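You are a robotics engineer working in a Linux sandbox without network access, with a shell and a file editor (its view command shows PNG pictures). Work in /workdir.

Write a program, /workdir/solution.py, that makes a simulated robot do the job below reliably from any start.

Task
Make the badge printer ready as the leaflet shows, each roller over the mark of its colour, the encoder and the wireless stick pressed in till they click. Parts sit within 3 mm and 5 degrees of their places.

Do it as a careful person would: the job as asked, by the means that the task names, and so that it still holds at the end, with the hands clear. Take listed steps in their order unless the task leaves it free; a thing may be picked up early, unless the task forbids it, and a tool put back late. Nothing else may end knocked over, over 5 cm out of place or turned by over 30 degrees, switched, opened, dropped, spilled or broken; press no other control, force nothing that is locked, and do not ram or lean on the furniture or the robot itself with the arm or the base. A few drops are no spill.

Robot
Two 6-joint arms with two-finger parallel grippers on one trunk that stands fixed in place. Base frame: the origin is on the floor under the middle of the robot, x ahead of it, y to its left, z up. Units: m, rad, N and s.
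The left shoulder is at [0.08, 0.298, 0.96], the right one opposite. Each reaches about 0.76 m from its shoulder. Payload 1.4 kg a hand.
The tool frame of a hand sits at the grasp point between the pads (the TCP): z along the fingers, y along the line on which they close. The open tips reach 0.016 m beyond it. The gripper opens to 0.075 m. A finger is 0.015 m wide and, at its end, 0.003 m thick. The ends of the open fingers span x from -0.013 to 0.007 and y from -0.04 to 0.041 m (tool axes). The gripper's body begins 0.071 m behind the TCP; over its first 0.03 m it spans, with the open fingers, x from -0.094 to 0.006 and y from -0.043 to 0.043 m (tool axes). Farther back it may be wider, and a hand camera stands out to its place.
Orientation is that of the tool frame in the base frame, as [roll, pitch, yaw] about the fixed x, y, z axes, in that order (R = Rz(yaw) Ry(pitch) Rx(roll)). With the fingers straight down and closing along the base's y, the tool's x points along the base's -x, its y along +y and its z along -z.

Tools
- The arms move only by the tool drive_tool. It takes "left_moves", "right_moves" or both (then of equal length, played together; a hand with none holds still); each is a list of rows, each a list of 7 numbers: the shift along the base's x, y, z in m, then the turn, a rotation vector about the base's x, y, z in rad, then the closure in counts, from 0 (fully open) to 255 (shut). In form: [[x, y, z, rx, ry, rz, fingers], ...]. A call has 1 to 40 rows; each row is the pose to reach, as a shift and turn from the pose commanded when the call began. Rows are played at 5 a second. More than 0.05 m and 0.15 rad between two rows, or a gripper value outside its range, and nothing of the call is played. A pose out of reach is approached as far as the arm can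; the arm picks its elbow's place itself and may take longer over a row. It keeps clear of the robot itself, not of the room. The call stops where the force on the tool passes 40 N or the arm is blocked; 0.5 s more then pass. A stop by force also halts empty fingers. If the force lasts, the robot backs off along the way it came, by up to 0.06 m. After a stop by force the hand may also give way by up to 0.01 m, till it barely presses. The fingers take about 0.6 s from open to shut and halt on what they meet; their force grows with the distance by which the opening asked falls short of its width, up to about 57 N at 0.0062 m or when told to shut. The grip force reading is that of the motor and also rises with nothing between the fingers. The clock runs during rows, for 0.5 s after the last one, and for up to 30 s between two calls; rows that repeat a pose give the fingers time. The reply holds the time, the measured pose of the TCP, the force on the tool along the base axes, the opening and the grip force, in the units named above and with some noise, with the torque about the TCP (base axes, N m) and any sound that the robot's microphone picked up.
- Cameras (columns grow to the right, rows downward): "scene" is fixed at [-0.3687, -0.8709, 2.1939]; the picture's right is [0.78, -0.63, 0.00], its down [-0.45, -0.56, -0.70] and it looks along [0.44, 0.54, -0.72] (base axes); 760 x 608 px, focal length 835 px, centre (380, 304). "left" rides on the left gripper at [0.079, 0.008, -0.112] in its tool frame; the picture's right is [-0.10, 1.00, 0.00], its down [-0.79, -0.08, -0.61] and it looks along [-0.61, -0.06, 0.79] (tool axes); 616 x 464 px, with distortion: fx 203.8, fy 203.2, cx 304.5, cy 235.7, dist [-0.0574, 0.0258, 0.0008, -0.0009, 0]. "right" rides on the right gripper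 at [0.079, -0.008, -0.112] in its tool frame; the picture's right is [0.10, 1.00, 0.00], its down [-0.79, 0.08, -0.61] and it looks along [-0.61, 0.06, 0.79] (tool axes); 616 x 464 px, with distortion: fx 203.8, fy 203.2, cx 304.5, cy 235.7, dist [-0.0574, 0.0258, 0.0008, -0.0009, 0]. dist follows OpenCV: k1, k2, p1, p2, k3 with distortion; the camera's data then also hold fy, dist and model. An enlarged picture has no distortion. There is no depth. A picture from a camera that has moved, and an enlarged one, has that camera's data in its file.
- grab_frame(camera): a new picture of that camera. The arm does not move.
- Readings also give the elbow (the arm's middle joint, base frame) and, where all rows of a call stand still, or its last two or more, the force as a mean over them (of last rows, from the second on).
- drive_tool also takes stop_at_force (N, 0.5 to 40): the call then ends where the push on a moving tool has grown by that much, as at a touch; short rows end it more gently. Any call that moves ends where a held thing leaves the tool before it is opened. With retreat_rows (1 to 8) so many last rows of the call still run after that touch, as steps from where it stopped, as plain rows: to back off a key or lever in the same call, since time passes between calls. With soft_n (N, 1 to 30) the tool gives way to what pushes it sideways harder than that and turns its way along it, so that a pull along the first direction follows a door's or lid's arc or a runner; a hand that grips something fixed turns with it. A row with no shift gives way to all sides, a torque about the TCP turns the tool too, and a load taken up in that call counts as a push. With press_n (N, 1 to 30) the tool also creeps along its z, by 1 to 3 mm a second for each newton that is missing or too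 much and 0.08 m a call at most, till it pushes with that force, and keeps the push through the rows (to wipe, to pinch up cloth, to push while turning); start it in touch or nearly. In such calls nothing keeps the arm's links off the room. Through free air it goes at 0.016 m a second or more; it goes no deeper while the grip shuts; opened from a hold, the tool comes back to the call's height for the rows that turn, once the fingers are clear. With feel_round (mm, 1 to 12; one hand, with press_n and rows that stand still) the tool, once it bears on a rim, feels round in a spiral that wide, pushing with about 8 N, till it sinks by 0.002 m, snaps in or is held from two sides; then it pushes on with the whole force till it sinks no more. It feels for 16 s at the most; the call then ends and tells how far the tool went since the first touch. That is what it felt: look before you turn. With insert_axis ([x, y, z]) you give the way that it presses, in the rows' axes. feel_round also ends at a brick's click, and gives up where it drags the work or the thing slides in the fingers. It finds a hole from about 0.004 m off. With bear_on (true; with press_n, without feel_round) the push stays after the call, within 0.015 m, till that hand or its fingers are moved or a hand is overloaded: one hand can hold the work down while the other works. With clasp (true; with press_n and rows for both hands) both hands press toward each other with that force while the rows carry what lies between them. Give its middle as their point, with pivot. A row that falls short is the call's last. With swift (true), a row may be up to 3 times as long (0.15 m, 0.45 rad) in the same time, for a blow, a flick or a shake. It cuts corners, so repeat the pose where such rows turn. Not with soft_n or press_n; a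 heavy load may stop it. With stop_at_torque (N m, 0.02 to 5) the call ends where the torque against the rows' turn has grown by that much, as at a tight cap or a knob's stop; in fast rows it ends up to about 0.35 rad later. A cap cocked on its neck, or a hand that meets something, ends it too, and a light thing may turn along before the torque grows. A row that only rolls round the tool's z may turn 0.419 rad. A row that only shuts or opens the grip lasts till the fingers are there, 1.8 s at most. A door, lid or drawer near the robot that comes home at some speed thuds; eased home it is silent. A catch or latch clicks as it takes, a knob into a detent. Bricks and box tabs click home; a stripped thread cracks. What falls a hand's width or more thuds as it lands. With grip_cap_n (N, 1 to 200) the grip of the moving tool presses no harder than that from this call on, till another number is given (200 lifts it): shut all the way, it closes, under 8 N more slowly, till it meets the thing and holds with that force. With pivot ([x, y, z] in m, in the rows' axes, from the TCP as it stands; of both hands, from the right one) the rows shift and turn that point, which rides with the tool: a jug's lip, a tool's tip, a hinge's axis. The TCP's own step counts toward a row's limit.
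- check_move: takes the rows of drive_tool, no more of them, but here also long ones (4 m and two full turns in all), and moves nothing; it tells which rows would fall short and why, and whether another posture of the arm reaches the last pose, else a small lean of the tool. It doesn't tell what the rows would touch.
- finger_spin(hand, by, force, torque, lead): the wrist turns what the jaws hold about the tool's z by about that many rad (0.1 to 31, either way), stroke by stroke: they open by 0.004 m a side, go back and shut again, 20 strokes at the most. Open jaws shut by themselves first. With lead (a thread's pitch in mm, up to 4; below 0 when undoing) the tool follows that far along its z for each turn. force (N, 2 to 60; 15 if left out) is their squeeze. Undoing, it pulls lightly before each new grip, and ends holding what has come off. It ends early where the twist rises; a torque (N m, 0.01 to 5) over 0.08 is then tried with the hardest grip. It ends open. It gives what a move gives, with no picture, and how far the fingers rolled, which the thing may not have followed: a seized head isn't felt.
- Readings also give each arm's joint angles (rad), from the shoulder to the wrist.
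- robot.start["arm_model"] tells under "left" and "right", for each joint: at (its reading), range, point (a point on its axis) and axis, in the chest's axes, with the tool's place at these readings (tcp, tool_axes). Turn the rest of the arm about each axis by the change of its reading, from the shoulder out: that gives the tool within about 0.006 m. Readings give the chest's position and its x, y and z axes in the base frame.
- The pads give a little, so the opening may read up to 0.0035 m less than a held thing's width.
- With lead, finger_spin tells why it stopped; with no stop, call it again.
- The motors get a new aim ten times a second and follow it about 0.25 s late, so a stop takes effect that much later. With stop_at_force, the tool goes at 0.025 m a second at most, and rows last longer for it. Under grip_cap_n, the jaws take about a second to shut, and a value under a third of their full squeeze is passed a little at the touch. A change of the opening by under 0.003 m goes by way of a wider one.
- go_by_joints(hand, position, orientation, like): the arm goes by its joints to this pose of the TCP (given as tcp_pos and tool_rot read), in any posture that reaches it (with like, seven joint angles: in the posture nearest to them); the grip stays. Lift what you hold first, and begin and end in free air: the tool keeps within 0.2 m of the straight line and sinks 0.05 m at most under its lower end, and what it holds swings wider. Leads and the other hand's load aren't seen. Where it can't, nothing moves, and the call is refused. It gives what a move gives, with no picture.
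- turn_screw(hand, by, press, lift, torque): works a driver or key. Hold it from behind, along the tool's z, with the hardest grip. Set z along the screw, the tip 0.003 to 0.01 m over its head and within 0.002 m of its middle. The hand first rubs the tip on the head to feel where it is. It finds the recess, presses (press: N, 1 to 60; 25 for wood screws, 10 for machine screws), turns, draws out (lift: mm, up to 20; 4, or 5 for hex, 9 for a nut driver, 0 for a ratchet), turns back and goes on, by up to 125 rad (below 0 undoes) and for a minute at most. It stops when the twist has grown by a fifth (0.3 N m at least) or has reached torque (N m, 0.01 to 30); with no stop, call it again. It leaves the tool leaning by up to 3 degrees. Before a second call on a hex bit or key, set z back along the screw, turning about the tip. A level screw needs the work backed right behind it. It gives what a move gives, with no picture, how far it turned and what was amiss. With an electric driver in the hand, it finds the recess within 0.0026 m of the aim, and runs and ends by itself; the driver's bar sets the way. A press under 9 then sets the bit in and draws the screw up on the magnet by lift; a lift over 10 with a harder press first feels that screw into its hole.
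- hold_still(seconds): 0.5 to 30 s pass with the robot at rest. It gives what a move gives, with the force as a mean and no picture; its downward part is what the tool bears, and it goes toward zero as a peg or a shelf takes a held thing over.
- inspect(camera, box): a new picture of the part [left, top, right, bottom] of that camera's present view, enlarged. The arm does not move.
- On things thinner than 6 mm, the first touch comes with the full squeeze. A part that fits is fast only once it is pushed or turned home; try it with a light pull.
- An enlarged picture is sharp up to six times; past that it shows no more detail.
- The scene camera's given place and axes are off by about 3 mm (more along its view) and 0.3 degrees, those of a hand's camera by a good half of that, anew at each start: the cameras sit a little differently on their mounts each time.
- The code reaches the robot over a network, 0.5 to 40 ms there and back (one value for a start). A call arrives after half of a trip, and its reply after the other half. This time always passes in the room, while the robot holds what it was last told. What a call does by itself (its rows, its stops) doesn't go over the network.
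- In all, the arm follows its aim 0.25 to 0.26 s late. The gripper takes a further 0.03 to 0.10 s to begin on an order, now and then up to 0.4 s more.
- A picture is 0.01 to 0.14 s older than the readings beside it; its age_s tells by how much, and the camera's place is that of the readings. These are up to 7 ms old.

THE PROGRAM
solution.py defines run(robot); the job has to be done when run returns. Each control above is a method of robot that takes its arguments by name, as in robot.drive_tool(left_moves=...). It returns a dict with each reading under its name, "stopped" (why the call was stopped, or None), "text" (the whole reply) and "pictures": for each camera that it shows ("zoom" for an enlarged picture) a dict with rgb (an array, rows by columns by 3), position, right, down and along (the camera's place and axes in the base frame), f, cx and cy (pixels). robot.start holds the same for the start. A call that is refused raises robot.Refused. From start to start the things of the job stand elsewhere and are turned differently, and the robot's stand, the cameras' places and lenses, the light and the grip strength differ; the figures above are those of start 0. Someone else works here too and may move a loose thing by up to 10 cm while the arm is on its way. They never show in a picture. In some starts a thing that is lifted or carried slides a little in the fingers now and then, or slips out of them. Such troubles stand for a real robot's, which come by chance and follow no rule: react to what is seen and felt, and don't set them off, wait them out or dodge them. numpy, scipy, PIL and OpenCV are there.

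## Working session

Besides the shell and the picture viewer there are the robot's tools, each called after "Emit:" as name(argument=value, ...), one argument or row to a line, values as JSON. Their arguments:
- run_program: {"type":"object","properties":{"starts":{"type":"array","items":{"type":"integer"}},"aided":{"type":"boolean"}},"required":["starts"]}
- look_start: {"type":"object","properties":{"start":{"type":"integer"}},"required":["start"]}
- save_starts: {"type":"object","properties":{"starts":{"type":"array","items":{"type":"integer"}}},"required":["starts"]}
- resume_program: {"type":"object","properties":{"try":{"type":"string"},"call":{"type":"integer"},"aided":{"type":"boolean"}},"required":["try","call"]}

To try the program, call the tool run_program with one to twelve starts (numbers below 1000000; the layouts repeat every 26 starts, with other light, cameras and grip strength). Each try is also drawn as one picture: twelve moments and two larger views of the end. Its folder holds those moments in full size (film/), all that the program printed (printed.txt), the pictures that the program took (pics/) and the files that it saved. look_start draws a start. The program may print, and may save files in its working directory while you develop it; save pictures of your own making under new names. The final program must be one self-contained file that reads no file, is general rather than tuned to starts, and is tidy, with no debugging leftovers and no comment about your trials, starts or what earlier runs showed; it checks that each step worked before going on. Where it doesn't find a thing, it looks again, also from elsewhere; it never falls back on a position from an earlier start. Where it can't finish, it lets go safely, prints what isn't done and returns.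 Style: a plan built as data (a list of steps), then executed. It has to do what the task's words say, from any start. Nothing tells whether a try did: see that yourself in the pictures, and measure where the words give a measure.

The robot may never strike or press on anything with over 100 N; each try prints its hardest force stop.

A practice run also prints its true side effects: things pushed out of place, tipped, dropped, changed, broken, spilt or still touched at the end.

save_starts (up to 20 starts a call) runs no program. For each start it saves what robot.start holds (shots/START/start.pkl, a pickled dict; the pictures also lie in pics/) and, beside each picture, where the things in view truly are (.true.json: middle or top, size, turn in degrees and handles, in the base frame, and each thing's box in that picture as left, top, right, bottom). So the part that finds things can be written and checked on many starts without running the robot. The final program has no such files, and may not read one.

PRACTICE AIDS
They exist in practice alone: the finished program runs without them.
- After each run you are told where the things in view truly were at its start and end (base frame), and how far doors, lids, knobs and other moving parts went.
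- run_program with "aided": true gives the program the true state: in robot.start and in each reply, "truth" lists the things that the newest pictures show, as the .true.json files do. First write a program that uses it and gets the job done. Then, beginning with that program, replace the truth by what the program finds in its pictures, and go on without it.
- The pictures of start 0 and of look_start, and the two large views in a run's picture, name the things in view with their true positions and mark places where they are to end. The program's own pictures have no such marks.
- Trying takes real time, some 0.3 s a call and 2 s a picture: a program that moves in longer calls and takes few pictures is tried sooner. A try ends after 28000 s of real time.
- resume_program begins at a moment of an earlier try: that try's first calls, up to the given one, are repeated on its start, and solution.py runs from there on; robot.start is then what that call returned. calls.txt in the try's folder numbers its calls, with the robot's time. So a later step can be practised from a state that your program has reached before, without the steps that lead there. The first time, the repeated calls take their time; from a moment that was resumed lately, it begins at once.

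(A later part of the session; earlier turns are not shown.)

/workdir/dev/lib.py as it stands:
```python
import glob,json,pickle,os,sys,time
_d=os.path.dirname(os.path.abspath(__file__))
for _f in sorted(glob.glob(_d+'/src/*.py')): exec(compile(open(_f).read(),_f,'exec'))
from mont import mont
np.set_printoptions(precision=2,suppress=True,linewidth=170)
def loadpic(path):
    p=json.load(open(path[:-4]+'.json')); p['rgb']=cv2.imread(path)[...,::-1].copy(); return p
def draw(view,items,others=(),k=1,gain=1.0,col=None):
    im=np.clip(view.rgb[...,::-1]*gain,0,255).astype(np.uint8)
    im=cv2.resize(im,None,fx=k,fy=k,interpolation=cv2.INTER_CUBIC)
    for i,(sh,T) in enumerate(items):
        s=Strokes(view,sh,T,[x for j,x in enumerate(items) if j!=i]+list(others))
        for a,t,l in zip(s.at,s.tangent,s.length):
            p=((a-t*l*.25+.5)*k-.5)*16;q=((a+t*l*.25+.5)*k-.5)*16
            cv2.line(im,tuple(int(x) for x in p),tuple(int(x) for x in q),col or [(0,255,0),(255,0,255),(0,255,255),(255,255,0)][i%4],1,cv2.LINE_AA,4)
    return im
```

```bash
cd /workdir/dev; cat src/g_find.py; cat devlog.py; cat mk.sh mkres.sh
```

```text
# ---------------------------------------------------------------- finding things

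CELL = 1.5 * MM


def rectangles(view, height, half, paints, covered, near=None, count=3):
    """The likeliest poses of a level rectangle of some paints at some height, outside some shapes and perhaps near a place."""
    colours = cv2.GaussianBlur(view.soft, (0, 0), 0.9)
    tints = tint(colours) - view.grey
    like = np.max([likeness(tints, PAINT_NAMES.index(paint), 0.55) for paint in paints], 0).astype(np.float32)
    for shape, pose in covered:
        pixels, depth = view.project(carry(pose, shape.corners))
        if np.sum(depth > 0.03) > 2:
            cv2.fillConvexPoly(like, cv2.convexHull(pixels[depth > 0.03].astype(np.int32)), 0)
    like[[0, -1]] = like[:, [0, -1]] = 0
    layers = np.dstack([np.log(colours + 6), like])
    eye, along = view.pose[:3, 3], view.rays(view.size[None] / 2)[0]
    middle, cells = (eye + along * (eye[2] - height) / max(-along[2], 0.6), 440) if near is None else (near, 190)
    lens = np.array([[view.f, 0, view.centre[0]], [0, view.f, view.centre[1]], [0, 0, 1]])
    grid = np.array([[CELL, 0, -CELL * cells / 2], [0, CELL, -CELL * cells / 2], [0, 0, 0], [0, 0, 1]])
    sides = np.round(np.array(half) / CELL).astype(int)
    slack, found = 3 + 2 * (sides.max() > 22), []
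    for yaw in np.linspace(0, np.pi / 2, 9 + sides.max() // 5, endpoint=False):
        plane = flat(*middle[:2], height, yaw) @ grid
        top = cv2.warpPerspective(layers, lens @ (inv(view.pose) @ plane)[:3], (cells, cells),
                                  flags=cv2.INTER_LINEAR | cv2.WARP_INVERSE_MAP, borderMode=cv2.BORDER_REPLICATE)
        across, down = (cv2.transform(cv2.Sobel(top, -1, *order) ** 2, np.array([[1.0, 1, 1, 0]])) for order in ((1, 0), (0, 1)))
        upright = cv2.dilate(across / (across + 8 * down + 0.12), np.ones((1, slack)))
        level = cv2.dilate(down / (down + 8 * across + 0.12), np.ones((slack, 1)))
        for quarter, (a, b) in enumerate((sides, sides[::-1])):
            walls, floors = cv2.blur(upright, (1, 2 * b - 1)) + 0.1, cv2.blur(level, (2 * a - 1, 1)) + 0.1
            score = np.roll(walls, a, 1) * np.roll(walls, -a, 1) * np.roll(floors, b, 0) * np.roll(floors, -b, 0)
            score = np.sqrt(score) * cv2.blur(top[..., 3], (2 * a - 1, 2 * b - 1)) ** 2
            for _ in range(count):
                _, best, _, (u, v) = cv2.minMaxLoc(score)
                cv2.circle(score, (u, v), int(min(a, b)), 0, -1)
                found.append((best, flat(*(plane @ (u, v, 1))[:3], yaw + quarter * np.pi / 2)))
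    chosen = []
    for score, pose in sorted(found, key=lambda option: -option[0]):
        steps = [offset(other, pose) for _, other in chosen]
        if score > 0.08 and all(norm(step[:2]) > min(half) or abs(np.sin(step[5])) > 0.5 for step in steps):
            chosen.append((score, pose))
            if len(chosen) == count:
                break
    return chosen


def guesses(view, shape, faces, floor, covered, near):
    """Poses at which a shape may rest at some height in a view, each with its promise from 0 to 1."""
    lopsided = any(norm(centre[:2]) > MM for centre, *_ in faces)
    for centre, half, paints, stance in faces:
        bottom = carry(stance, shape.corners)[:, 2].min()
        for score, pose in rectangles(view, floor - bottom + centre[2], half, paints, covered, near):
            for flip in (np.eye(4), HALF_TURN)[:1 + lopsided]:
                yield min(score / 0.55, 1) ** 0.4, pose @ flip @ frame(-centre) @ stance


def limits(across, along, height, tilt, yaw):
    return np.array([across * MM, along * MM, height * MM, tilt * DEG, tilt * DEG, yaw * DEG])


def level_doubt(mm, degrees, pose=np.eye(4)):
    """The doubt about something that stands on the table, in the axes of its pose."""
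    axes = adjoint(frame(rotation=pose[:3, :3]))
    return axes.T @ np.diag(limits(mm, mm, 0.3, 0.1, degrees) ** 2) @ axes


def clash(thing, pose, other):
    """Whether a thing at some pose would be where another is."""
    relative = inv(other.pose) @ pose
    return any(first.bulk.gap(carry(step, second.core)).min() < -0.004
               for first, second, step in ((other, thing, relative), (thing, other, inv(relative))))


DOUBTFUL, FAIR, SURE = 0.33, 0.45, 0.55
SURPRISE, VAGUE = spread(3.5, 0.6), 12 * MM
# What a part may rest on near where it fell: the height, the doubt that this adds, and the odds.
FLOORS = [(TABLE, 0, 1.0), (TABLE + 0.01, spread(8, 12), 0.8), (TABLE + (DECK + 5) * MM, spread(8, 12), 0.8)]
# The things that are easiest to tell come first, and are then kept out of the search for the others.
SEARCH_ORDER = ["roller rest", "ribbon cassette", "hood", "stick stand", "card weight", "encoder", "feed roller",
                "cleaning roller", "wireless stick", "hopper lid", "hopper", "card stack", "catcher"]
# Rounds of looking: for the left and the right hand x, y, z, then the angles of hand_rotation in degrees.
# The first two cover the table, the third shows what lies behind the printer.
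LOOKOUTS = [
    [(0.49, 0.42, 1.05, 0, 35), (0.49, -0.14, 1.05, 0, 35)],
    [(0.36, 0.42, 1.02, 0, 14), (0.36, -0.14, 1.02, 0, 14)],
    [(0.6, 0.32, 0.99, 0, 28, 90), (0.59, -0.18, 0.99, 0, 30, -90)],
    [(0.52, 0.22, 1.0, -10, 26), (0.48, -0.36, 1.0, -10, 26)],
    [(0.47, 0.56, 1.0, 15, 26), (0.47, -0.02, 1.0, 15, 26)],
    [(0.36, 0.26, 0.98, 0, 14), (0.34, -0.34, 0.98, 0, 14)],
    [(0.33, 0.56, 0.98, 15, 14), (0.33, 0.0, 0.98, 15, 14)],
]
WHOLE, HALVES = [108, 10, 508, 310], ([50, 30, 350, 255], [266, 30, 566, 255])


class Bench:
    """The arms, the things on the table, and all that has to do with seeing them."""

    def __init__(self, robot):
        self.belief = Belief()
        self.arms = [Arm(robot, name, self.belief) for name in SIDES]
        self.printer, self.leaflet = make_printer(), make_leaflet()
        self.parts = {part.name: part for part in make_parts(self.printer)}
        self.holders = make_holders(self.parts)
        self.stock = [self.printer, self.leaflet, *self.holders, *self.parts.values()]
        self.fitted, self.ground = self.printer.load, np.zeros((0, 2))

    def things(self, but=None):
        return [thing for thing in self.stock if thing.pose is not None and thing is not but]

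    def scene(self, *but):
        return [(thing.shape, thing.pose) for thing in self.things() if thing not in but]

    def scene_for(self, part):
        """The other things as they will stand when it is a part's turn."""
        poses = {thing: thing.pose for thing in self.things()}
        for earlier in takewhile(lambda other: other is not part, self.parts.values()):
            poses[earlier] = poses[earlier.base] @ earlier.place
        return [(thing.shape, pose) for thing, pose in poses.items() if thing is not part]

    def blocks(self, but=None):
        return [(thing.shape if thing is self.leaflet else thing.block, thing.pose) for thing in self.things(but)]

    def holder_of(self, part):
        return next((holder for holder in self.holders if part in holder.load), None)

    def loose(self):
        """The things that stand on the table by themselves, in the order of the search."""
        return sorted((thing for thing in self.stock[2:] if thing not in self.fitted and not self.holder_of(thing)),
                      key=lambda thing: SEARCH_ORDER.index(thing.name))

    def put(self, thing, pose, doubt, carrier=None):
        thing.pose = pose
        self.belief.renew(thing, doubt)
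        if carrier:
            self.belief.tie(thing, carrier)

    def forget(self, thing):
        for each in (thing, *thing.load):
            each.pose, each.merit = None, 0.0

    def observe(self, arm, view, thing, widely=True):
        """Takes in what a picture from an arm's present pose tells about a thing; gives the merit of that."""
        view.pose = arm.tool @ arm.mount
        shape, others = thing.loaded()[0], self.scene(thing, *thing.load) + arm.body()
        doubt = self.belief.doubt(arm, thing.pose, thing)
        vague = np.diag(doubt)[:3].max() > VAGUE ** 2
        fit = (align_widely if vague else align)([view], shape, thing.pose, doubt, others)
        if vague and fit.merit < FAIR:
            return 0.0
        if widely and 0 < fit.quality < 0.55:
            to_thing = adjoint(inv(thing.pose) @ arm.tool)
            wider = align([view], shape, thing.pose, doubt + to_thing @ SURPRISE @ to_thing.T, others)
            if wider.quality > max(fit.quality + 0.1, 0.35) and wider.count > 6:
                self.belief.fade(arm, 1.0, np.pad(SURPRISE, (0, 6)))
                fit = wider
        if fit.quality < 0.3 or fit.count < 6:
            return 0.0
        self.belief.learn(arm, thing, fit)
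        return fit.merit

    def in_sight(self, arm, thing):
        """Whether the other things and the hand leave half of a thing open to an arm's camera."""
        eye = (arm.tool @ arm.mount)[:3, 3]
        rays = carry(thing.pose, thing.core) - eye
        return np.mean(cast(self.scene(thing, *thing.load) + arm.body(), eye, unit(rays))[0] > norm(rays, axis=1)) > 0.5

    def sightings(self, arm, view, thing):
        """The places in a view where a thing may be, each as merit, guess, its doubt, fit, and the things in the way."""
        view.pose = arm.tool @ arm.mount
        shape, faces = thing.loaded()
        sure = [(other.shape, other.pose) for other in self.things(thing)
                if (self.holder_of(other) or other).merit >= SURE and other not in thing.load]
        areas = [(*FLOORS[0], sure, None)] + [(*floor, [], thing.fell_at) for floor in FLOORS if thing.fell_at is not None]
        for floor, looseness, odds, covered, near in areas:
            for promise, guess in guesses(view, shape, faces, floor, covered + arm.body()[:1], near):
                ray, rough = unit(carry(inv(guess), view.pose[:3, 3])), np.zeros((6, 6))
                rough[:3, :3] = (np.eye(3) - np.outer(ray, ray)) / (4 * MM) ** 2
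                rough[3:, 3:] = np.outer(guess[2, :3], guess[2, :3]) / (4 * DEG) ** 2
                unseen = level_doubt(40, 30, guess) + looseness
                fit = align([view], shape, guess, inv(inv(self.belief.doubt(arm, guess) + unseen) + rough), sure + arm.body())
                rivals = [other for other in [self.printer] + (self.loose() if floor == TABLE else [])
                          if other is not thing and other.pose is not None and clash(thing, fit.pose, other)]
                yield odds * promise * fit.merit, guess, unseen, fit, rivals

    def search(self, views, thing, least):
        """Takes the best sighting of a thing, if that is better than the last and than any other at its place."""
        options = [(*sighting, arm, view) for arm, view in views for sighting in self.sightings(arm, view, thing)]
        for merit, guess, unseen, fit, rivals, arm, view in sorted(options, key=lambda option: -option[0]):
            if merit > max([least, thing.merit] + [other.merit + (other is self.printer) for other in rivals]):
                for other in rivals:
                    self.forget(other)
                self.put(thing, guess, unseen)
                self.belief.learn(arm, thing, fit)
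                for part, place in thing.load.items():
                    self.put(part, thing.pose @ place, level_doubt(1, 1), thing)
                thing.merit = max([merit] + [self.observe(*other, thing) for other in views if other[1] is not view])
                return

    def search_leaflet(self, views):
        """Tries the leaflet at places behind the printer."""
        for arm, view in views:
            view.pose = arm.tool @ arm.mount
        others = self.scene(self.leaflet) + [piece for arm in self.arms for piece in arm.body()]
        fit = max((align([view for _, view in views], self.leaflet.shape, self.printer.pose @ flat(x, y, 0, yaw * DEG),
                         level_doubt(20, 4) + spread(1, 0.3), others)
                   for x, y, yaw in product((0.19, 0.24, 0.29), (-0.1, -0.05, 0, 0.05, 0.1), (-7, 7))),
                  key=lambda fit: fit.quality * fit.count)
        merit = fit.quality * fit.count / (fit.count + 15)
        if merit > self.leaflet.merit:
            self.put(self.leaflet, fit.pose, level_doubt(1, 0.1), self.printer)
            self.leaflet.merit = merit

    def study(self, views):
        """Looks in pictures from the arms' present poses for what is known, and then for all that is not sure."""
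        for thing in [self.printer] + self.loose():
            if thing.pose is not None:
                thing.merit = max(thing.merit, *[self.observe(arm, view, thing) for arm, view in views])
        if self.printer.merit < SURE:
            self.search(views, self.printer, FAIR)
        if self.printer.pose is None:
            return
        self.printer.merit = 1.0
        if self.leaflet.merit < FAIR:
            self.search_leaflet(views)
        for least in (SURE, DOUBTFUL):
            for thing in self.loose():
                if thing.merit < SURE:
                    self.search(views, thing, least)

    def look_round(self, lookouts):
        goals = {arm: frame(row[:3], hand_rotation(*np.radians(row[3:]))) for arm, row in zip(self.arms, lookouts)}
        for arm in sorted(self.arms, key=lambda arm: arm.side * (arm.tool[1, 3] - goals[arm][1, 3])):
            if arm.grey is None:
                arm.go_to(goals[arm])
                arm.grey = arm.picture(WHOLE).grey
                arm.find_fingers()
                arm.set_fingers(0)
            else:
                arm.opening = 0
                arm.travel(goals[arm], self.blocks())
        self.study([(arm, arm.picture(half)) for arm in self.arms for half in HALVES])

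    def survey(self):
        """Looks from one place after another until all that is needed has been found."""
        for thing in self.loose():
            thing.merit = min(thing.merit, FAIR)
        for count, lookouts in enumerate(LOOKOUTS + LOOKOUTS[:2]):
            self.look_round(lookouts)
            needed = [self.printer] + [thing for thing in self.loose() if thing.load or thing not in self.holders]
            if count and all(thing.merit >= FAIR for thing in needed):
                break
        missing = [thing.name for thing in needed if thing.pose is None]
        if missing:
            raise Stuck("not found: " + ", ".join(missing))
        self.ground = np.concatenate([self.ground] + [carry(thing.pose, thing.block.corners)[:, :2] for thing in self.things()])

# ======== development only
import pickle, time, traceback, sys
np.set_printoptions(precision=2,suppress=True,linewidth=200)
_out=open('log.txt','w'); say=print
def log(*a): say(*a,file=_out,flush=True)
def print(*a): log('SAY',*a); say('t%d'%LOG['time'],str(a[0])[:110])
SC=np.r_[[1/MM]*3,[1/DEG]*3]
LOG=dict(n=0,fits=[],moves=[],calls=0,time=0,rounds=[])
def f6(v): return '['+' '.join('%.1f'%x for x in v)+']'
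def wrap(cls,name,after):
    old=getattr(cls,name)
    def new(self,*a,**k):
        r=old(self,*a,**k); after(self,r,*a,**k); return r
    setattr(cls,name,new)
wrap(Job,'__init__',lambda s,r,robot: LOG.update(job=s))
def _pic(self,r,box): LOG['n']+=1; r.n=LOG['n']
wrap(Arm,'picture',_pic)
_align=align
def align(views,shape,prior,cov,others=(),**k):
    fit=_align(views,shape,prior,cov,others,**k)
    who=sys._getframe(1); who=(who.f_back if who.f_code.co_name.startswith('<') else who).f_code.co_name
    if who in ('sightings','search_leaflet','max','align_widely'): return fit
    job=LOG['job']; names={id(t.shape):t.name for t in job.stock}; names[id(HAND_BODY)]='body'
    for g in range(77): names[id(fingers(g))]=g
    nm=names.get(id(shape)) or next((h.name for h in job.holders if shape.solids[0] is h.shape.solids[0]),'?'); n=getattr(views[0],'n',0)
    if fit.count: log('    pic%d %s q%.2f n%d d%s sd%s'%(n,nm,fit.quality,fit.count,f6(offset(prior,fit.pose)*SC),f6(np.sqrt(np.diag(cov))*SC)))
    LOG['fits'].append(dict(n=n,name=nm,who=who,cam=views[0].pose,grey=views[0].grey,prior=prior,cov=cov,others=[(names.get(id(s)),T) for s,T in others],pose=fit.pose,q=fit.quality))
    return fit
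_aw=align_widely
def align_widely(views,shape,prior,cov,others):
    fit=_aw(views,shape,prior,cov,others)
    if fit.count: log('    pic%d WIDE q%.2f n%d d%s sd%s'%(getattr(views[0],'n',0),fit.quality,fit.count,f6(offset(prior,fit.pose)*SC),f6(np.sqrt(np.diag(cov))*SC)))
    return fit
def _study(self,r,views):
    log('ROUND',[v.n for a,v in views],' '.join('%s%.2f'%(t.name.split()[-1][:4],t.merit) for t in self.stock if t.merit and t not in self.fitted))
    LOG['rounds'].append(dict(views=[dict(n=v.n,arm=a.name,cam=a.tool@a.mount,tool=a.tool,grey=a.grey,motors=a.motors,mount=a.mount) for a,v in views],poses={t.name:t.pose for t in self.things()}))
wrap(Bench,'study',_study)
wrap(Bench,'survey',lambda s,r: log('FOUND',', '.join('%s %s'%(t.name,f6([*t.pose[:2,3]/MM,heading(t.pose)/DEG])) for t in s.things())))
_follow=Arm.follow
def follow(self,route,pace,push=None,urge=0.0):
    free=pace!=.004
    q0=self.joints.copy(); sag=self.sag.copy(); st=self.sticking.copy(); r=_follow(self,route,pace,push,urge)
    T=self.frames(route[-1])[-1]; way=np.sign(route[-1]-route[-2])
    LOG['moves'].append(dict(arm=self.name,q0=q0,want=route[-1],got=self.joints.copy(),motors=self.motors.copy(),way=way,sag=sag,st=st,free=free,pace=pace,held=self.held and self.held.name,n=LOG['n']))
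    log('  %s p%d%s dq%s miss%s mm%s gap%.1f t%.0f c%d'%(self.name[0],pace/MM,'' if push is None else ' push%d'%-push[2],f6((route[-1]-q0)/DEG),f6((self.joints-route[-1])/DEG),f6((self.tool[:3,3]-T[:3,3])/MM),self.gap/MM,LOG['time'],LOG['calls']),
          'REL'+f6(offset(self.held.seat(),self.held.pose)*SC) if self.held and norm(self.held.pose[:2,3]-self.held.seat()[:2,3])<.03 else '')
    return r
Arm.follow=follow
def _call(self,reply,control,**k):
    LOG['calls']+=1; LOG['time']=reply.get('time',LOG['time'])
    x=[l for l in reply.get('text','').split('\n') if not l.startswith(('left','right','time','chest','stops so far'))]
    if control!='inspect' and (x or reply.get('stopped')): log('   !!',x)
wrap(Arm,'call',_call)
wrap(Arm,'set_fingers',lambda s,r,o: log('  fingers %.1f -> %.1f'%(o/MM,s.gap/MM)))
_plan=plan_move
def plan_move(part,*a):
    t0=time.time(); m=_plan(part,*a)
    if m is None: log('PLAN',part.name,'none'); return m
    d=lambda T: 'tilt%d%s q%s'%(np.arccos(-T[2,2])/DEG+.5,'du'[int(T[2,0]>0)],np.round(m.arm.joints_for(T)/DEG).astype(int))
    sk=' skew%d/%d'%((np.arctan2(m.met[1,1],m.met[0,1])/DEG+45.5)%90-45,round(np.arcsin(m.met[2,1])/DEG)) if m.met_width!=m.held_width else ''
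    log('PLAN',part.name,m.arm.name,'cost%.1f w%d gap %d%s'%(m.cost,m.met_width/MM+.5,m.gap/MM,sk),d(m.source.pose@m.met),'->',d(m.target.pose@m.held),'to',f6(m.target.pose[:3,3]*1000),'STAND'*int(m.target.pose[2,2]<.5),'c%d'%LOG['calls'],'%.1fs'%(time.time()-t0))
    return m
_rel=plan_release
def plan_release(arm,*a):
    s=_rel(arm,*a); log('RELEASE',s and 'cost%.1f gap%d drop%s at%s'%(s.costs[0],s.gaps[0]/MM,s.drop,f6([*s.pose[:2,3]/MM,heading(s.pose)/DEG])),'wanted',f6([*a[2][:2,3]/MM,heading(a[2])/DEG]))
    if a[3] and (s is None or s.drop is None): say('t%d'%LOG['time'],'regrasp',arm.held.name)
    return s
def _seated(self,r,arm,part):
    T=part.seat()@half_turns(part.seat(),part.pose); d=offset(T,part.pose)*SC; log('DONE',part.name,r,f6(d),'t%d'%LOG['time'])
wrap(Job,'is_seated',_seated)
_run=run
def run(robot):
    try: _run(robot)
    except Exception: say(traceback.format_exc()[-600:])
    finally: pickle.dump({k:v for k,v in LOG.items() if k!='job'},open('log.pkl','wb'))
_shv=plan_shove
def plan_shove(part,*a):
    t0=time.time(); r=_shv(part,*a)
    if r is None: log('SHOVE none'); return r
    sh,arm,tool=r; T=part.pose@tool; E=part.pose@sh.poses[-1]
    log('SHOVE',part.name,arm.name,'side' if sh.depth else 'top','from',f6([*part.pose[:2,3]/MM,heading(part.pose)/DEG]),'to',f6([*E[:2,3]/MM,heading(E)/DEG]),'at',f6(sh.point/MM),'tilt%d'%(np.arccos(-T[2,2])/DEG),np.round(arm.joints_for(T)/DEG),'c%d'%LOG['calls'],'%.0fs'%(time.time()-t0))
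    return r
wrap(Job,'shove',lambda s,r,part,*a: log('SHOVED',f6([*part.pose[:2,3]/MM,heading(part.pose)/DEG])))
# ---- snapshots for resuming
ARM_KEYS='aim motors lens grey mount sticking sag gap opening grip angles adrift errors'.split()
THING_KEYS='pose merit fell_at handled misses shoves skids'.split()
def snapshot(job):
    return dict(calls=LOG['calls'],cov=job.belief.covariance.copy(),slots={m.name:s for m,s in job.belief.slots.items()},ground=job.ground,
        arms={a.name:{k:copy(getattr(a,k)) for k in ARM_KEYS} for a in job.arms},
        things={t.name:dict({k:copy(getattr(t,k)) for k in THING_KEYS if hasattr(t,k)},load={p.name:v for p,v in t.load.items()}) for t in job.stock})
def restore(job,s):
    by={m.name:m for m in job.stock+job.arms}
    job.belief.covariance,job.belief.slots,job.ground=s['cov'],{by[n]:v for n,v in s['slots'].items()},s['ground']
    for n,d in s['things'].items():
        t=by[n]; t.load.clear(); t.load.update({by[p]:v for p,v in d.pop('load').items()})
        if d.get('fell_at') is not None and hasattr(t,'fall'): t.pose=np.eye(4); t.fall()
        vars(t).update(d)
    for n,d in s['arms'].items(): vars(by[n]).update(d); by[n].correct(0)
_expose=Job.expose
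def expose(self,part):
    if not any(a.held for a in self.arms): LOG.setdefault('snaps',{})[LOG['calls']]=dict(snapshot(self),part=part.name)
    return _expose(self,part)
Job.expose=expose
RESUME=None
def resume(robot):
    folder,call,first,last=RESUME
    class Dummy: start=pickle.load(open('/workdir/shots/0/start.pkl','rb'))
    job=Job(Dummy)
    for a in job.arms: a.robot=robot
    restore(job,pickle.load(open('/workdir/runs/%s/log.pkl'%folder,'rb'))['snaps'][call]); LOG['calls']=call
    try:
        for _,action,*arguments in PLAN[first:last]: action(job,*arguments)
    except (Trouble,Stuck) as t: print('Stopped',t)
    job.withdraw()
def run(robot):
    try: (resume if RESUME else _run)(robot)
    except Exception: say(traceback.format_exc()[-600:])
    finally: pickle.dump({k:v for k,v in LOG.items() if k!='job'},open('log.pkl','wb'))
#!/bin/bash
# usage: mk.sh extra.py...
cd /workdir/dev
python - "$@" <<'P'
import sys,glob,json
s=''.join(open(f).read() for f in sorted(glob.glob('src/*.py')))
for f in sys.argv[1:]:
    if f=='aided.py':
        L={int(k):{n:[*e['centre'][:2],e['yaw']] for n,e in v.items()} for k,v in json.load(open('layouts.json')).items()}
        L[4].update({'badge printer':[.58,.13,-90],'stick stand':L[4]['wireless stick']}); L[8]['badge printer']=[.53,.18,-90]
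        s+='\nLAY='+repr(L)+'\n'
    s+='\n'+open(f).read()
open('../solution.py','w').write(s); compile(s,'s','exec')
P
#!/bin/bash
# usage: mkres.sh RUN CALL FIRST LAST [python]
cd /workdir/dev; ./mk.sh devlog.py; printf "RESUME=('%s',%s,%s,%s)\n%s\n" "$1" $2 $3 $4 "$5" >> ../solution.py
```

```bash
cd /workdir/dev; ./mk.sh devlog.py; cat top.py; cat sim.py; cat t58.py; cat t59.py; python top.py 7 8 11 15
```

```text
from sim import *
def topview(b,extra=(),S=700):
    im=np.full((int(.75*S),int(1.3*S),3),235,np.uint8)
    px=lambda p: (int((0.72-p[1])*S),int((0.95-p[0])*S))
    for a in b.arms:
        for r in (.55,.65,.75): cv2.circle(im,px(a.shoulder[:3,3]),int(r*S),(180,180,180),1)
    for t in b.things():
        h=cv2.convexHull(np.array([px(p) for p in carry(t.pose,t.block.corners)]))
        cv2.polylines(im,[h],True,(0,0,0),1); cv2.putText(im,t.name.split()[-1][:4],px(t.pose[:3,3]),0,.4,(200,0,0))
    for sh,T,col in extra:
        cv2.polylines(im,[cv2.convexHull(np.array([px(p) for p in carry(T,sh.corners)]))],True,col,1)
    return im
if __name__=='__main__':
    ims=[]
    for s in map(int,sys.argv[1:]):
        im=topview(world(s)); cv2.putText(im,str(s),(5,20),0,.7,(0,0,255),2); ims.append(im)
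    cv2.imwrite('ov.png',np.vstack([np.hstack(ims[i:i+2]) for i in range(0,len(ims),2)]))
from lib import *
D=os.path.dirname(os.path.abspath(__file__)) if '__file__' in globals() else '.'
LAY={int(k):v for k,v in json.load(open('/workdir/dev/layouts.json')).items()}
LAY[4].update({'badge printer':dict(centre=[0.58,0.13,.79],yaw=-90),'stick stand':dict(LAY[4]['wireless stick'])})
LAY[8].update({'badge printer':dict(centre=[0.53,0.18,.79],yaw=-90)})
LF={int(k):v for k,v in json.load(open('/workdir/dev/leaflets.json')).items()}
NAMES={'feed roller':'feed roller','cleaning roller':'cleaning roller','encoder':'card encoder','ribbon cassette':'ribbon cassette','hood':'printer hood','hopper':'card hopper','card stack':'blank card stack','card weight':'card weight','hopper lid':'hopper lid','catcher':'card catcher','wireless stick':'wireless stick','printer':'badge printer','roller rest':'roller rest','stick stand':'stick stand'}
class R:
    def __init__(s,n): s.start=pickle.load(open('/workdir/shots/%d/start.pkl'%n,'rb'))
def world(s):
    L=LAY[s%26]; b=Bench(R(s))
    for t in b.stock:
        if t.name=='leaflet': x,y,a=LF[s%26]; t.pose=b.printer.pose@flat(x*MM,y*MM,0,a*DEG); continue
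        e=L[NAMES[t.name]]; c=e['centre']
        t.pose=flat(c[0],c[1],{'feed roller':.757,'cleaning roller':.757,'wireless stick':.75}.get(t.name,.74),(e['yaw']+90)*DEG)
    b.ground=np.concatenate([carry(t.pose,t.block.corners)[:,:2] for t in b.things()])
    return b
def descr(m,T):
    q=postures(m.arm.side,T)
    return 't%d%s/b%d'%(np.arccos(-T[2,2])/DEG+.5,'du'[int(T[2,0]>0)],q[2]/DEG)
if __name__=='__main__':
  for s in [int(a) for a in sys.argv[1:]] or range(26):
    b=world(s); t0=time.time(); out=[]
    for p in b.parts.values():
        seat=p.seat(); o=p.name.split()[-1][:4]+':'
        for leg in range(3):
            m=plan_move(p,b.arms,b.things(),b.ground)
            if m is None: o+='FAIL'; break
            p.pose=m.target.pose; seated=norm(p.pose[:2,3]-seat[:2,3])<.002; drop=p.pose[2,3]-seat[2,3] if seated else 0
            o+='%s%.1f w%d %s>%s'%(m.arm.name[0].upper(),m.cost,m.met_width/MM+.5,descr(m,m.source.pose@m.met),descr(m,m.target.pose@m.held))+' STAND'*int(m.target.pose[2,2]<.5)+(' d%d'%(drop/MM+.5) if drop>1e-4 else '')+(' skew%d/%d'%((np.arctan2(m.met[1,1],m.met[0,1])/DEG+45.5)%90-45,round(np.arcsin(m.met[2,1])/DEG)) if m.met_width!=m.held_width else '')
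            if seated: break
            o+=' + '
        if m is None or m.cost>3.5 or leg: out.append(o)
        p.pose=seat
    print(s,'P(%.2f,%.2f)'%tuple(b.printer.pose[:2,3]),'%.0fs'%(time.time()-t0),' | '.join(out),flush=True)
def taking_cost(part,pose,grasps,arms,obstacles,bound):
    least=np.inf
    for arm in arms:
        station=Station(arm,part,grasps,pose,obstacles,True); station.examine(np.flatnonzero(grasps.costs+station.costs<bound)); least=min(least,np.min(grasps.costs+station.costs))
    return least
# noisy offline shove sequences, then the move plan
from t53 import *
s=int(sys.argv[1]); name=sys.argv[2]
for seed in map(int,sys.argv[3:]):
    rng=np.random.default_rng(seed); b=world(s); part=b.parts[name]
    for t in b.things():
        if t is not b.printer: t.pose=t.pose@flat(*rng.normal(size=2)*.001,0,0)
    later=b.scene_for(part); print('seed',seed)
    for k in range(14):
        t0=time.time(); bound=min(EASY+k,HARD) if k else HARD
        if any(can_take(part,part.pose,Grasps.of(part,a),b.arms,later,bound) for a in ((),b.arms)): break
        r=plan_shove(part,b.arms,b.things(),b.ground,later)
        if r is None: print('   none %.0fs'%(time.time()-t0)); break
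        sh,arm,tool=r; T=part.pose@tool
        print('  at',np.round(part.pose[:2,3],3),'%.0f'%(heading(part.pose)/DEG),'top' if not sh.depth else 'side',np.round(sh.point*1000),np.round(part.pose[:3,:3]@sh.way*1000)[:2],'tilt %.0f'%(np.arccos(-T[2,2])/DEG),np.round(arm.joints_for(T)/DEG),'%.0fs'%(time.time()-t0),flush=True)
        over=unit(sh.way)*.008*(not sh.depth)
        part.pose=part.pose@frame(over)@sh.poses[-1]@flat(*rng.normal(size=2)*.003,0,rng.normal()*.05)
    for q in b.parts.values():
        if q is part: break
        q.pose=q.seat()
    print('  end',np.round(part.pose[:2,3],3),solve(b,part),flush=True)
from t53 import *
b=world(11); part=b.parts['encoder']; arm=b.arms[0]; obs=b.scene(part)
A=np.array(list(product(range(-75,76,5),range(0,71,3),range(-150,151,10))))
Ls=np.array([hand_rotation(*np.radians(a)) for a in A])
at=carry(part.pose,np.array([-5,-3,20])*MM); outward=at-arm.shoulder[:3,3]
tools=np.tile(np.eye(4),(len(Ls),1,1)); tools[:,:3,:3]=turn(UP*np.arctan2(outward[1],outward[0]))@Ls
pts=carry_each(tools,FINGER_EDGES); low=pts[...,2].min(1); h=pts[...,2]-low[:,None]; t=h<MM
tools[:,:3,3]=at-np.c_[np.sum(pts*t[...,None],1)[:,:2]/t.sum(1)[:,None],low]
c=awkwardness(arm,tools,LIFT); ok=np.isfinite(c)&(h[:,FINGER_EDGES[:,2]<-.009].min(1)>.006)
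tools,c,A=tools[ok],c[ok],A[ok]; q=arm.joints_for(tools)
sh=np.concatenate([arm.room(x,0,obs) for x in np.array_split(q,20)])
for k in np.argsort(c+6*(1-sh)**2)[:25]: print(A[k],'%.1f %.2f'%(c[k],sh[k]),np.round(q[k]/DEG),np.round(tools[k,:3,2],2))
```

View /workdir/dev/ov.png

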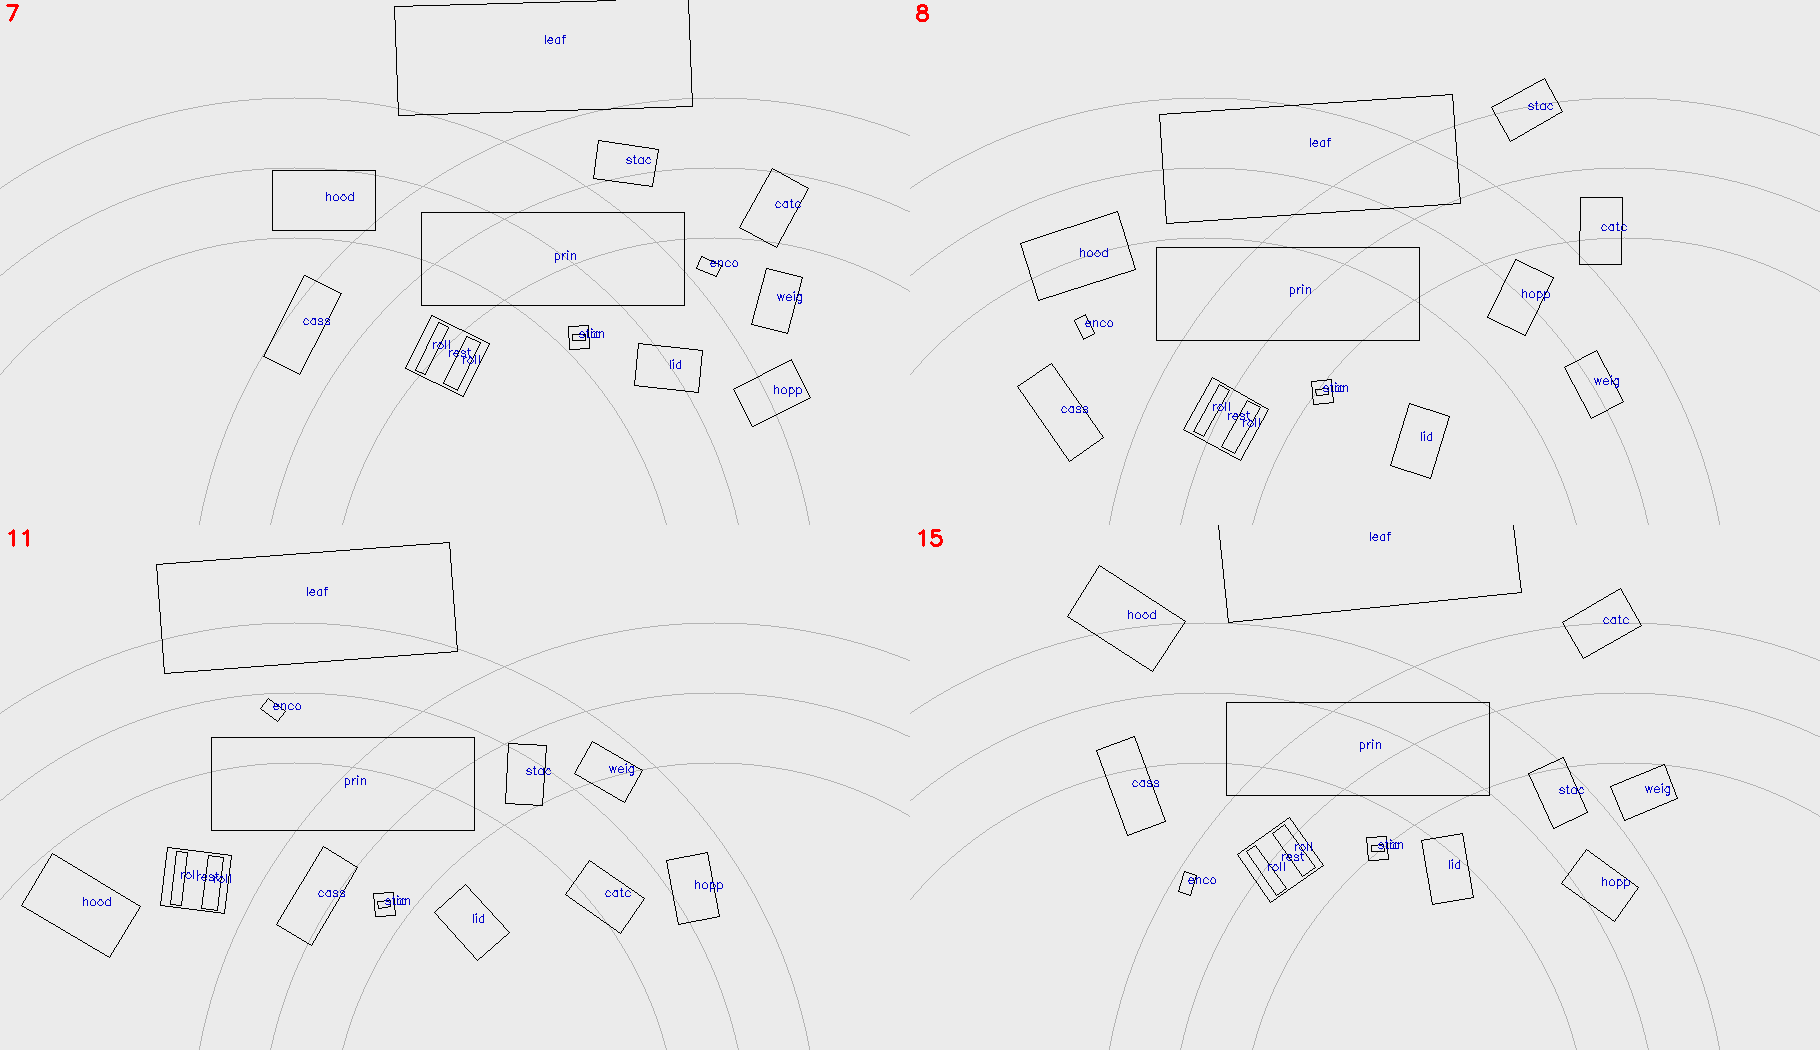

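```bash
cd /workdir/dev; export OMP_NUM_THREADS=1; (python sim.py 0 1 2 3 4 5 6 9 10 12 13 14 > o1.txt 2>&1 &) ; (python sim.py 15 16 17 18 19 20 21 22 23 24 25 > o2.txt 2>&1 &); ls ../runs; for r in ../runs/*start111 ../runs/*start115 ../runs/*start89 ../runs/*start85; do echo $r; grep -a "SHOVE\|SAY\|!!" $r/log.txt | cut -c1-200 | head -50; done
```

```text
002_start0
004_start0
005_start1
005_start10
005_start12
005_start15
005_start35
005_start44
005_start5
005_start9
006_start13
006_start14
006_start9
007_start9
008_start13
008_start14
009_start0
009_start11
009_start15
009_start16
009_start19
009_start2
009_start3
009_start4
009_start5
009_start6
009_start7
009_start8
010_start16
011_start1
012_start0
012_start2
012_start5
012_start9
013_start2
014_start2
015_start0
015_start5
015_start9
016_start1
016_start12
016_start14
016_start4
017_start1
017_start12
017_start14
017_start4
018_start8
019_start16
020_start11
021_start11
022_start28
022_start29
022_start30
022_start32
022_start36
022_start40
023_start56
023_start57
023_start61
023_start64
024_start59
024_start60
024_start63
024_start67
025_start8
026_start8
027_start80
027_start85
027_start86
027_start89
028_start111
028_start115
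028_start20
028_start21
029_start22
029_start23
029_start24
029_start25
031_start21
031_start23
032_start21
032_start49
../runs/028_start111
SHOVE card stack right top from [715.6 -192.1 169.6] to [703.0 -260.9 169.6] at [-0.0 -5.6 20.0] tilt34 [  9.  74.  32.  41.   6. 102.] c20 12s
SHOVED [710.6 -269.5 167.5]
SHOVE card stack right top from [710.6 -269.5 167.5] to [731.6 -336.2 167.5] at [2.8 -4.8 20.0] tilt42 [  3.  68.  43.  32. -21. -84.] c33 6s
SHOVED [734.2 -348.4 165.2]
SHOVE card stack right side from [734.2 -348.4 165.2] to [761.0 -362.9 147.1] at [27.0 -30.1 8.0] tilt44 [-4. 67. 54. 14. -3. 88.] c45 2s
SHOVED [759.0 -359.6 140.5]
SHOVE card stack right top from [759.0 -359.6 140.5] to [748.5 -331.5 140.5] at [-4.8 2.8 20.0] tilt52 [-5. 74. 42. 12. 11. 99.] c56 4s
SHOVED [758.1 -356.3 140.3]
SHOVE card stack right top from [758.1 -356.3 140.3] to [747.7 -328.1 140.3] at [-4.8 2.8 20.0] tilt52 [ -4.  74.  43.  11.  11. 100.] c68 5s
SHOVED [758.2 -352.6 140.6]
SHOVE card stack right top from [758.2 -352.6 140.6] to [747.7 -324.5 140.6] at [-4.8 2.8 20.0] tilt52 [ -4.  74.  43.  11.  11. 100.] c78 4s
SHOVED [758.5 -350.4 140.6]
SHOVE card stack right top from [758.5 -350.4 140.6] to [747.9 -322.4 140.6] at [-4.8 2.8 20.0] tilt57 [ -3.  74.  43.   7. -13. -67.] c89 5s
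SHOVED [757.4 -342.6 141.2]
SHOVE card stack right top from [757.4 -342.6 141.2] to [746.6 -314.7 141.2] at [-4.8 2.8 20.0] tilt57 [ -2.  73.  44.   6. -13. -67.] c101 6s
SHOVED [756.3 -341.6 141.0]
SAY encoder: it has been moved
   !! ['heard: snap']
SHOVE card stack right top from [758.1 -342.2 141.1] to [747.3 -314.2 141.1] at [-4.8 2.8 20.0] tilt52 [-7. 76. 39. 13. -4. 88.] c300 7s
SHOVED [759.2 -340.8 141.7]
SHOVE card stack right top from [759.2 -340.8 141.7] to [748.1 -313.0 141.7] at [-4.8 2.8 20.0] tilt52 [-7. 76. 39. 13. -4. 88.] c311 7s
SHOVED [758.8 -336.4 141.8]
   !! ['heard: snap']
SAY The printer is ready.
../runs/028_start115
SHOVE encoder left top from [694.3 310.3 49.9] to [699.6 339.8 49.9] at [-4.8 -2.8 20.0] tilt32 [  6.  68.  40.  42.   1. -86.] c26 12s
SHOVED [696.2 315.2 42.4]
SHOVE none
SHOVE none
SAY Stopped: no grasp reaches it. Not done: press the encoder in till it clicks; put the ribbon cassette in; put the hood on; stand the hopper in its place; put the blank cards into the hopper; lay th
../runs/027_start89
SHOVE none
SHOVE encoder left top from [693.7 310.3 49.5] to [699.1 339.8 49.5] at [0.0 0.0 20.0] tilt29 [  6.  71.  33.  49.   1. -86.] c70 7s
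SHOVED [705.0 344.7 50.7]
SHOVE encoder left top from [705.0 344.7 50.7] to [709.8 374.3 50.7] at [-6.0 0.0 20.0] tilt35 [  4.  72.  30.  49. -18. -86.] c81 5s
SHOVED [716.1 383.3 52.0]
SHOVE encoder left top from [716.1 383.3 52.0] to [720.3 413.0 52.0] at [0.0 0.0 20.0] tilt55 [14. 72. 37. 24. 27. 22.] c96 2s
SHOVED [714.7 380.5 51.6]
SHOVE encoder left top from [714.7 380.5 51.6] to [719.1 410.2 51.6] at [0.0 0.0 20.0] tilt54 [14. 71. 42. 21. 27. 22.] c110 7s
SHOVED [713.1 380.5 51.4]
SHOVE encoder left top from [713.1 380.5 51.4] to [717.6 410.1 51.4] at [0.0 0.0 20.0] tilt54 [14. 71. 42. 21. 27. 22.] c124 3s
SHOVED [712.4 380.2 51.5]
SHOVE encoder left top from [712.4 380.2 51.5] to [716.8 409.9 51.5] at [0.0 0.0 20.0] tilt35 [ 3. 73. 31. 43. -4. 86.] c139 3s
SHOVED [720.4 421.8 53.3]
SHOVE encoder left top from [720.4 421.8 53.3] to [692.8 409.9 53.3] at [0.0 0.0 20.0] tilt44 [ 15.  74.  33.  31.   1. -57.] c152 2s
   !! ['stopped in row 30 (left hand): the arm was blocked (hand on something outside); the commanded pose is now the measured one']
SHOVED [692.0 413.9 53.8]
SHOVE encoder left top from [692.0 413.9 53.8] to [699.6 483.5 53.8] at [0.0 0.0 20.0] tilt55 [ 20.  67.  61.   2.  17. -76.] c169 2s
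SAY encoder: it is not where it was left
SHOVE none
SAY Stopped: no grasp reaches it. Not done: press the encoder in till it clicks; put the ribbon cassette in; put the hood on; stand the hopper in its place; put the blank cards into the hopper; lay th
../runs/027_start85
SHOVE card stack right top from [717.1 -193.8 169.8] to [704.7 -262.7 169.8] at [0.0 0.0 20.0] tilt35 [  9.  73.  34.  40.   6. 102.] c20 6s
SHOVED [708.7 -273.9 167.0]
SHOVE card stack right top from [708.7 -273.9 167.0] to [730.6 -294.4 167.0] at [0.0 0.0 20.0] tilt50 [ -5.  69.  51.  12. -18.  75.] c36 8s
SHOVED [708.8 -273.0 165.9]
SHOVE card stack right side from [708.8 -273.0 165.9] to [724.9 -240.0 155.4] at [18.9 43.0 8.0] tilt45 [ -6.  69.  41.  39. -34. -71.] c48 14s
SHOVED [722.7 -238.8 152.1]
SHOVE card stack right top from [722.7 -238.8 152.1] to [690.0 -300.6 152.1] at [0.0 0.0 20.0] tilt35 [  5.  73.  32.  41.   7. 102.] c58 6s
SHOVED [693.3 -304.9 150.2]
   !! ['heard: snap']
SAY Stopped: no grasp reaches it. Not done: put the blank cards into the hopper; lay the weight on the cards; put the lid on the hopper; stand the catcher in its place; press the wireless stick in til
```

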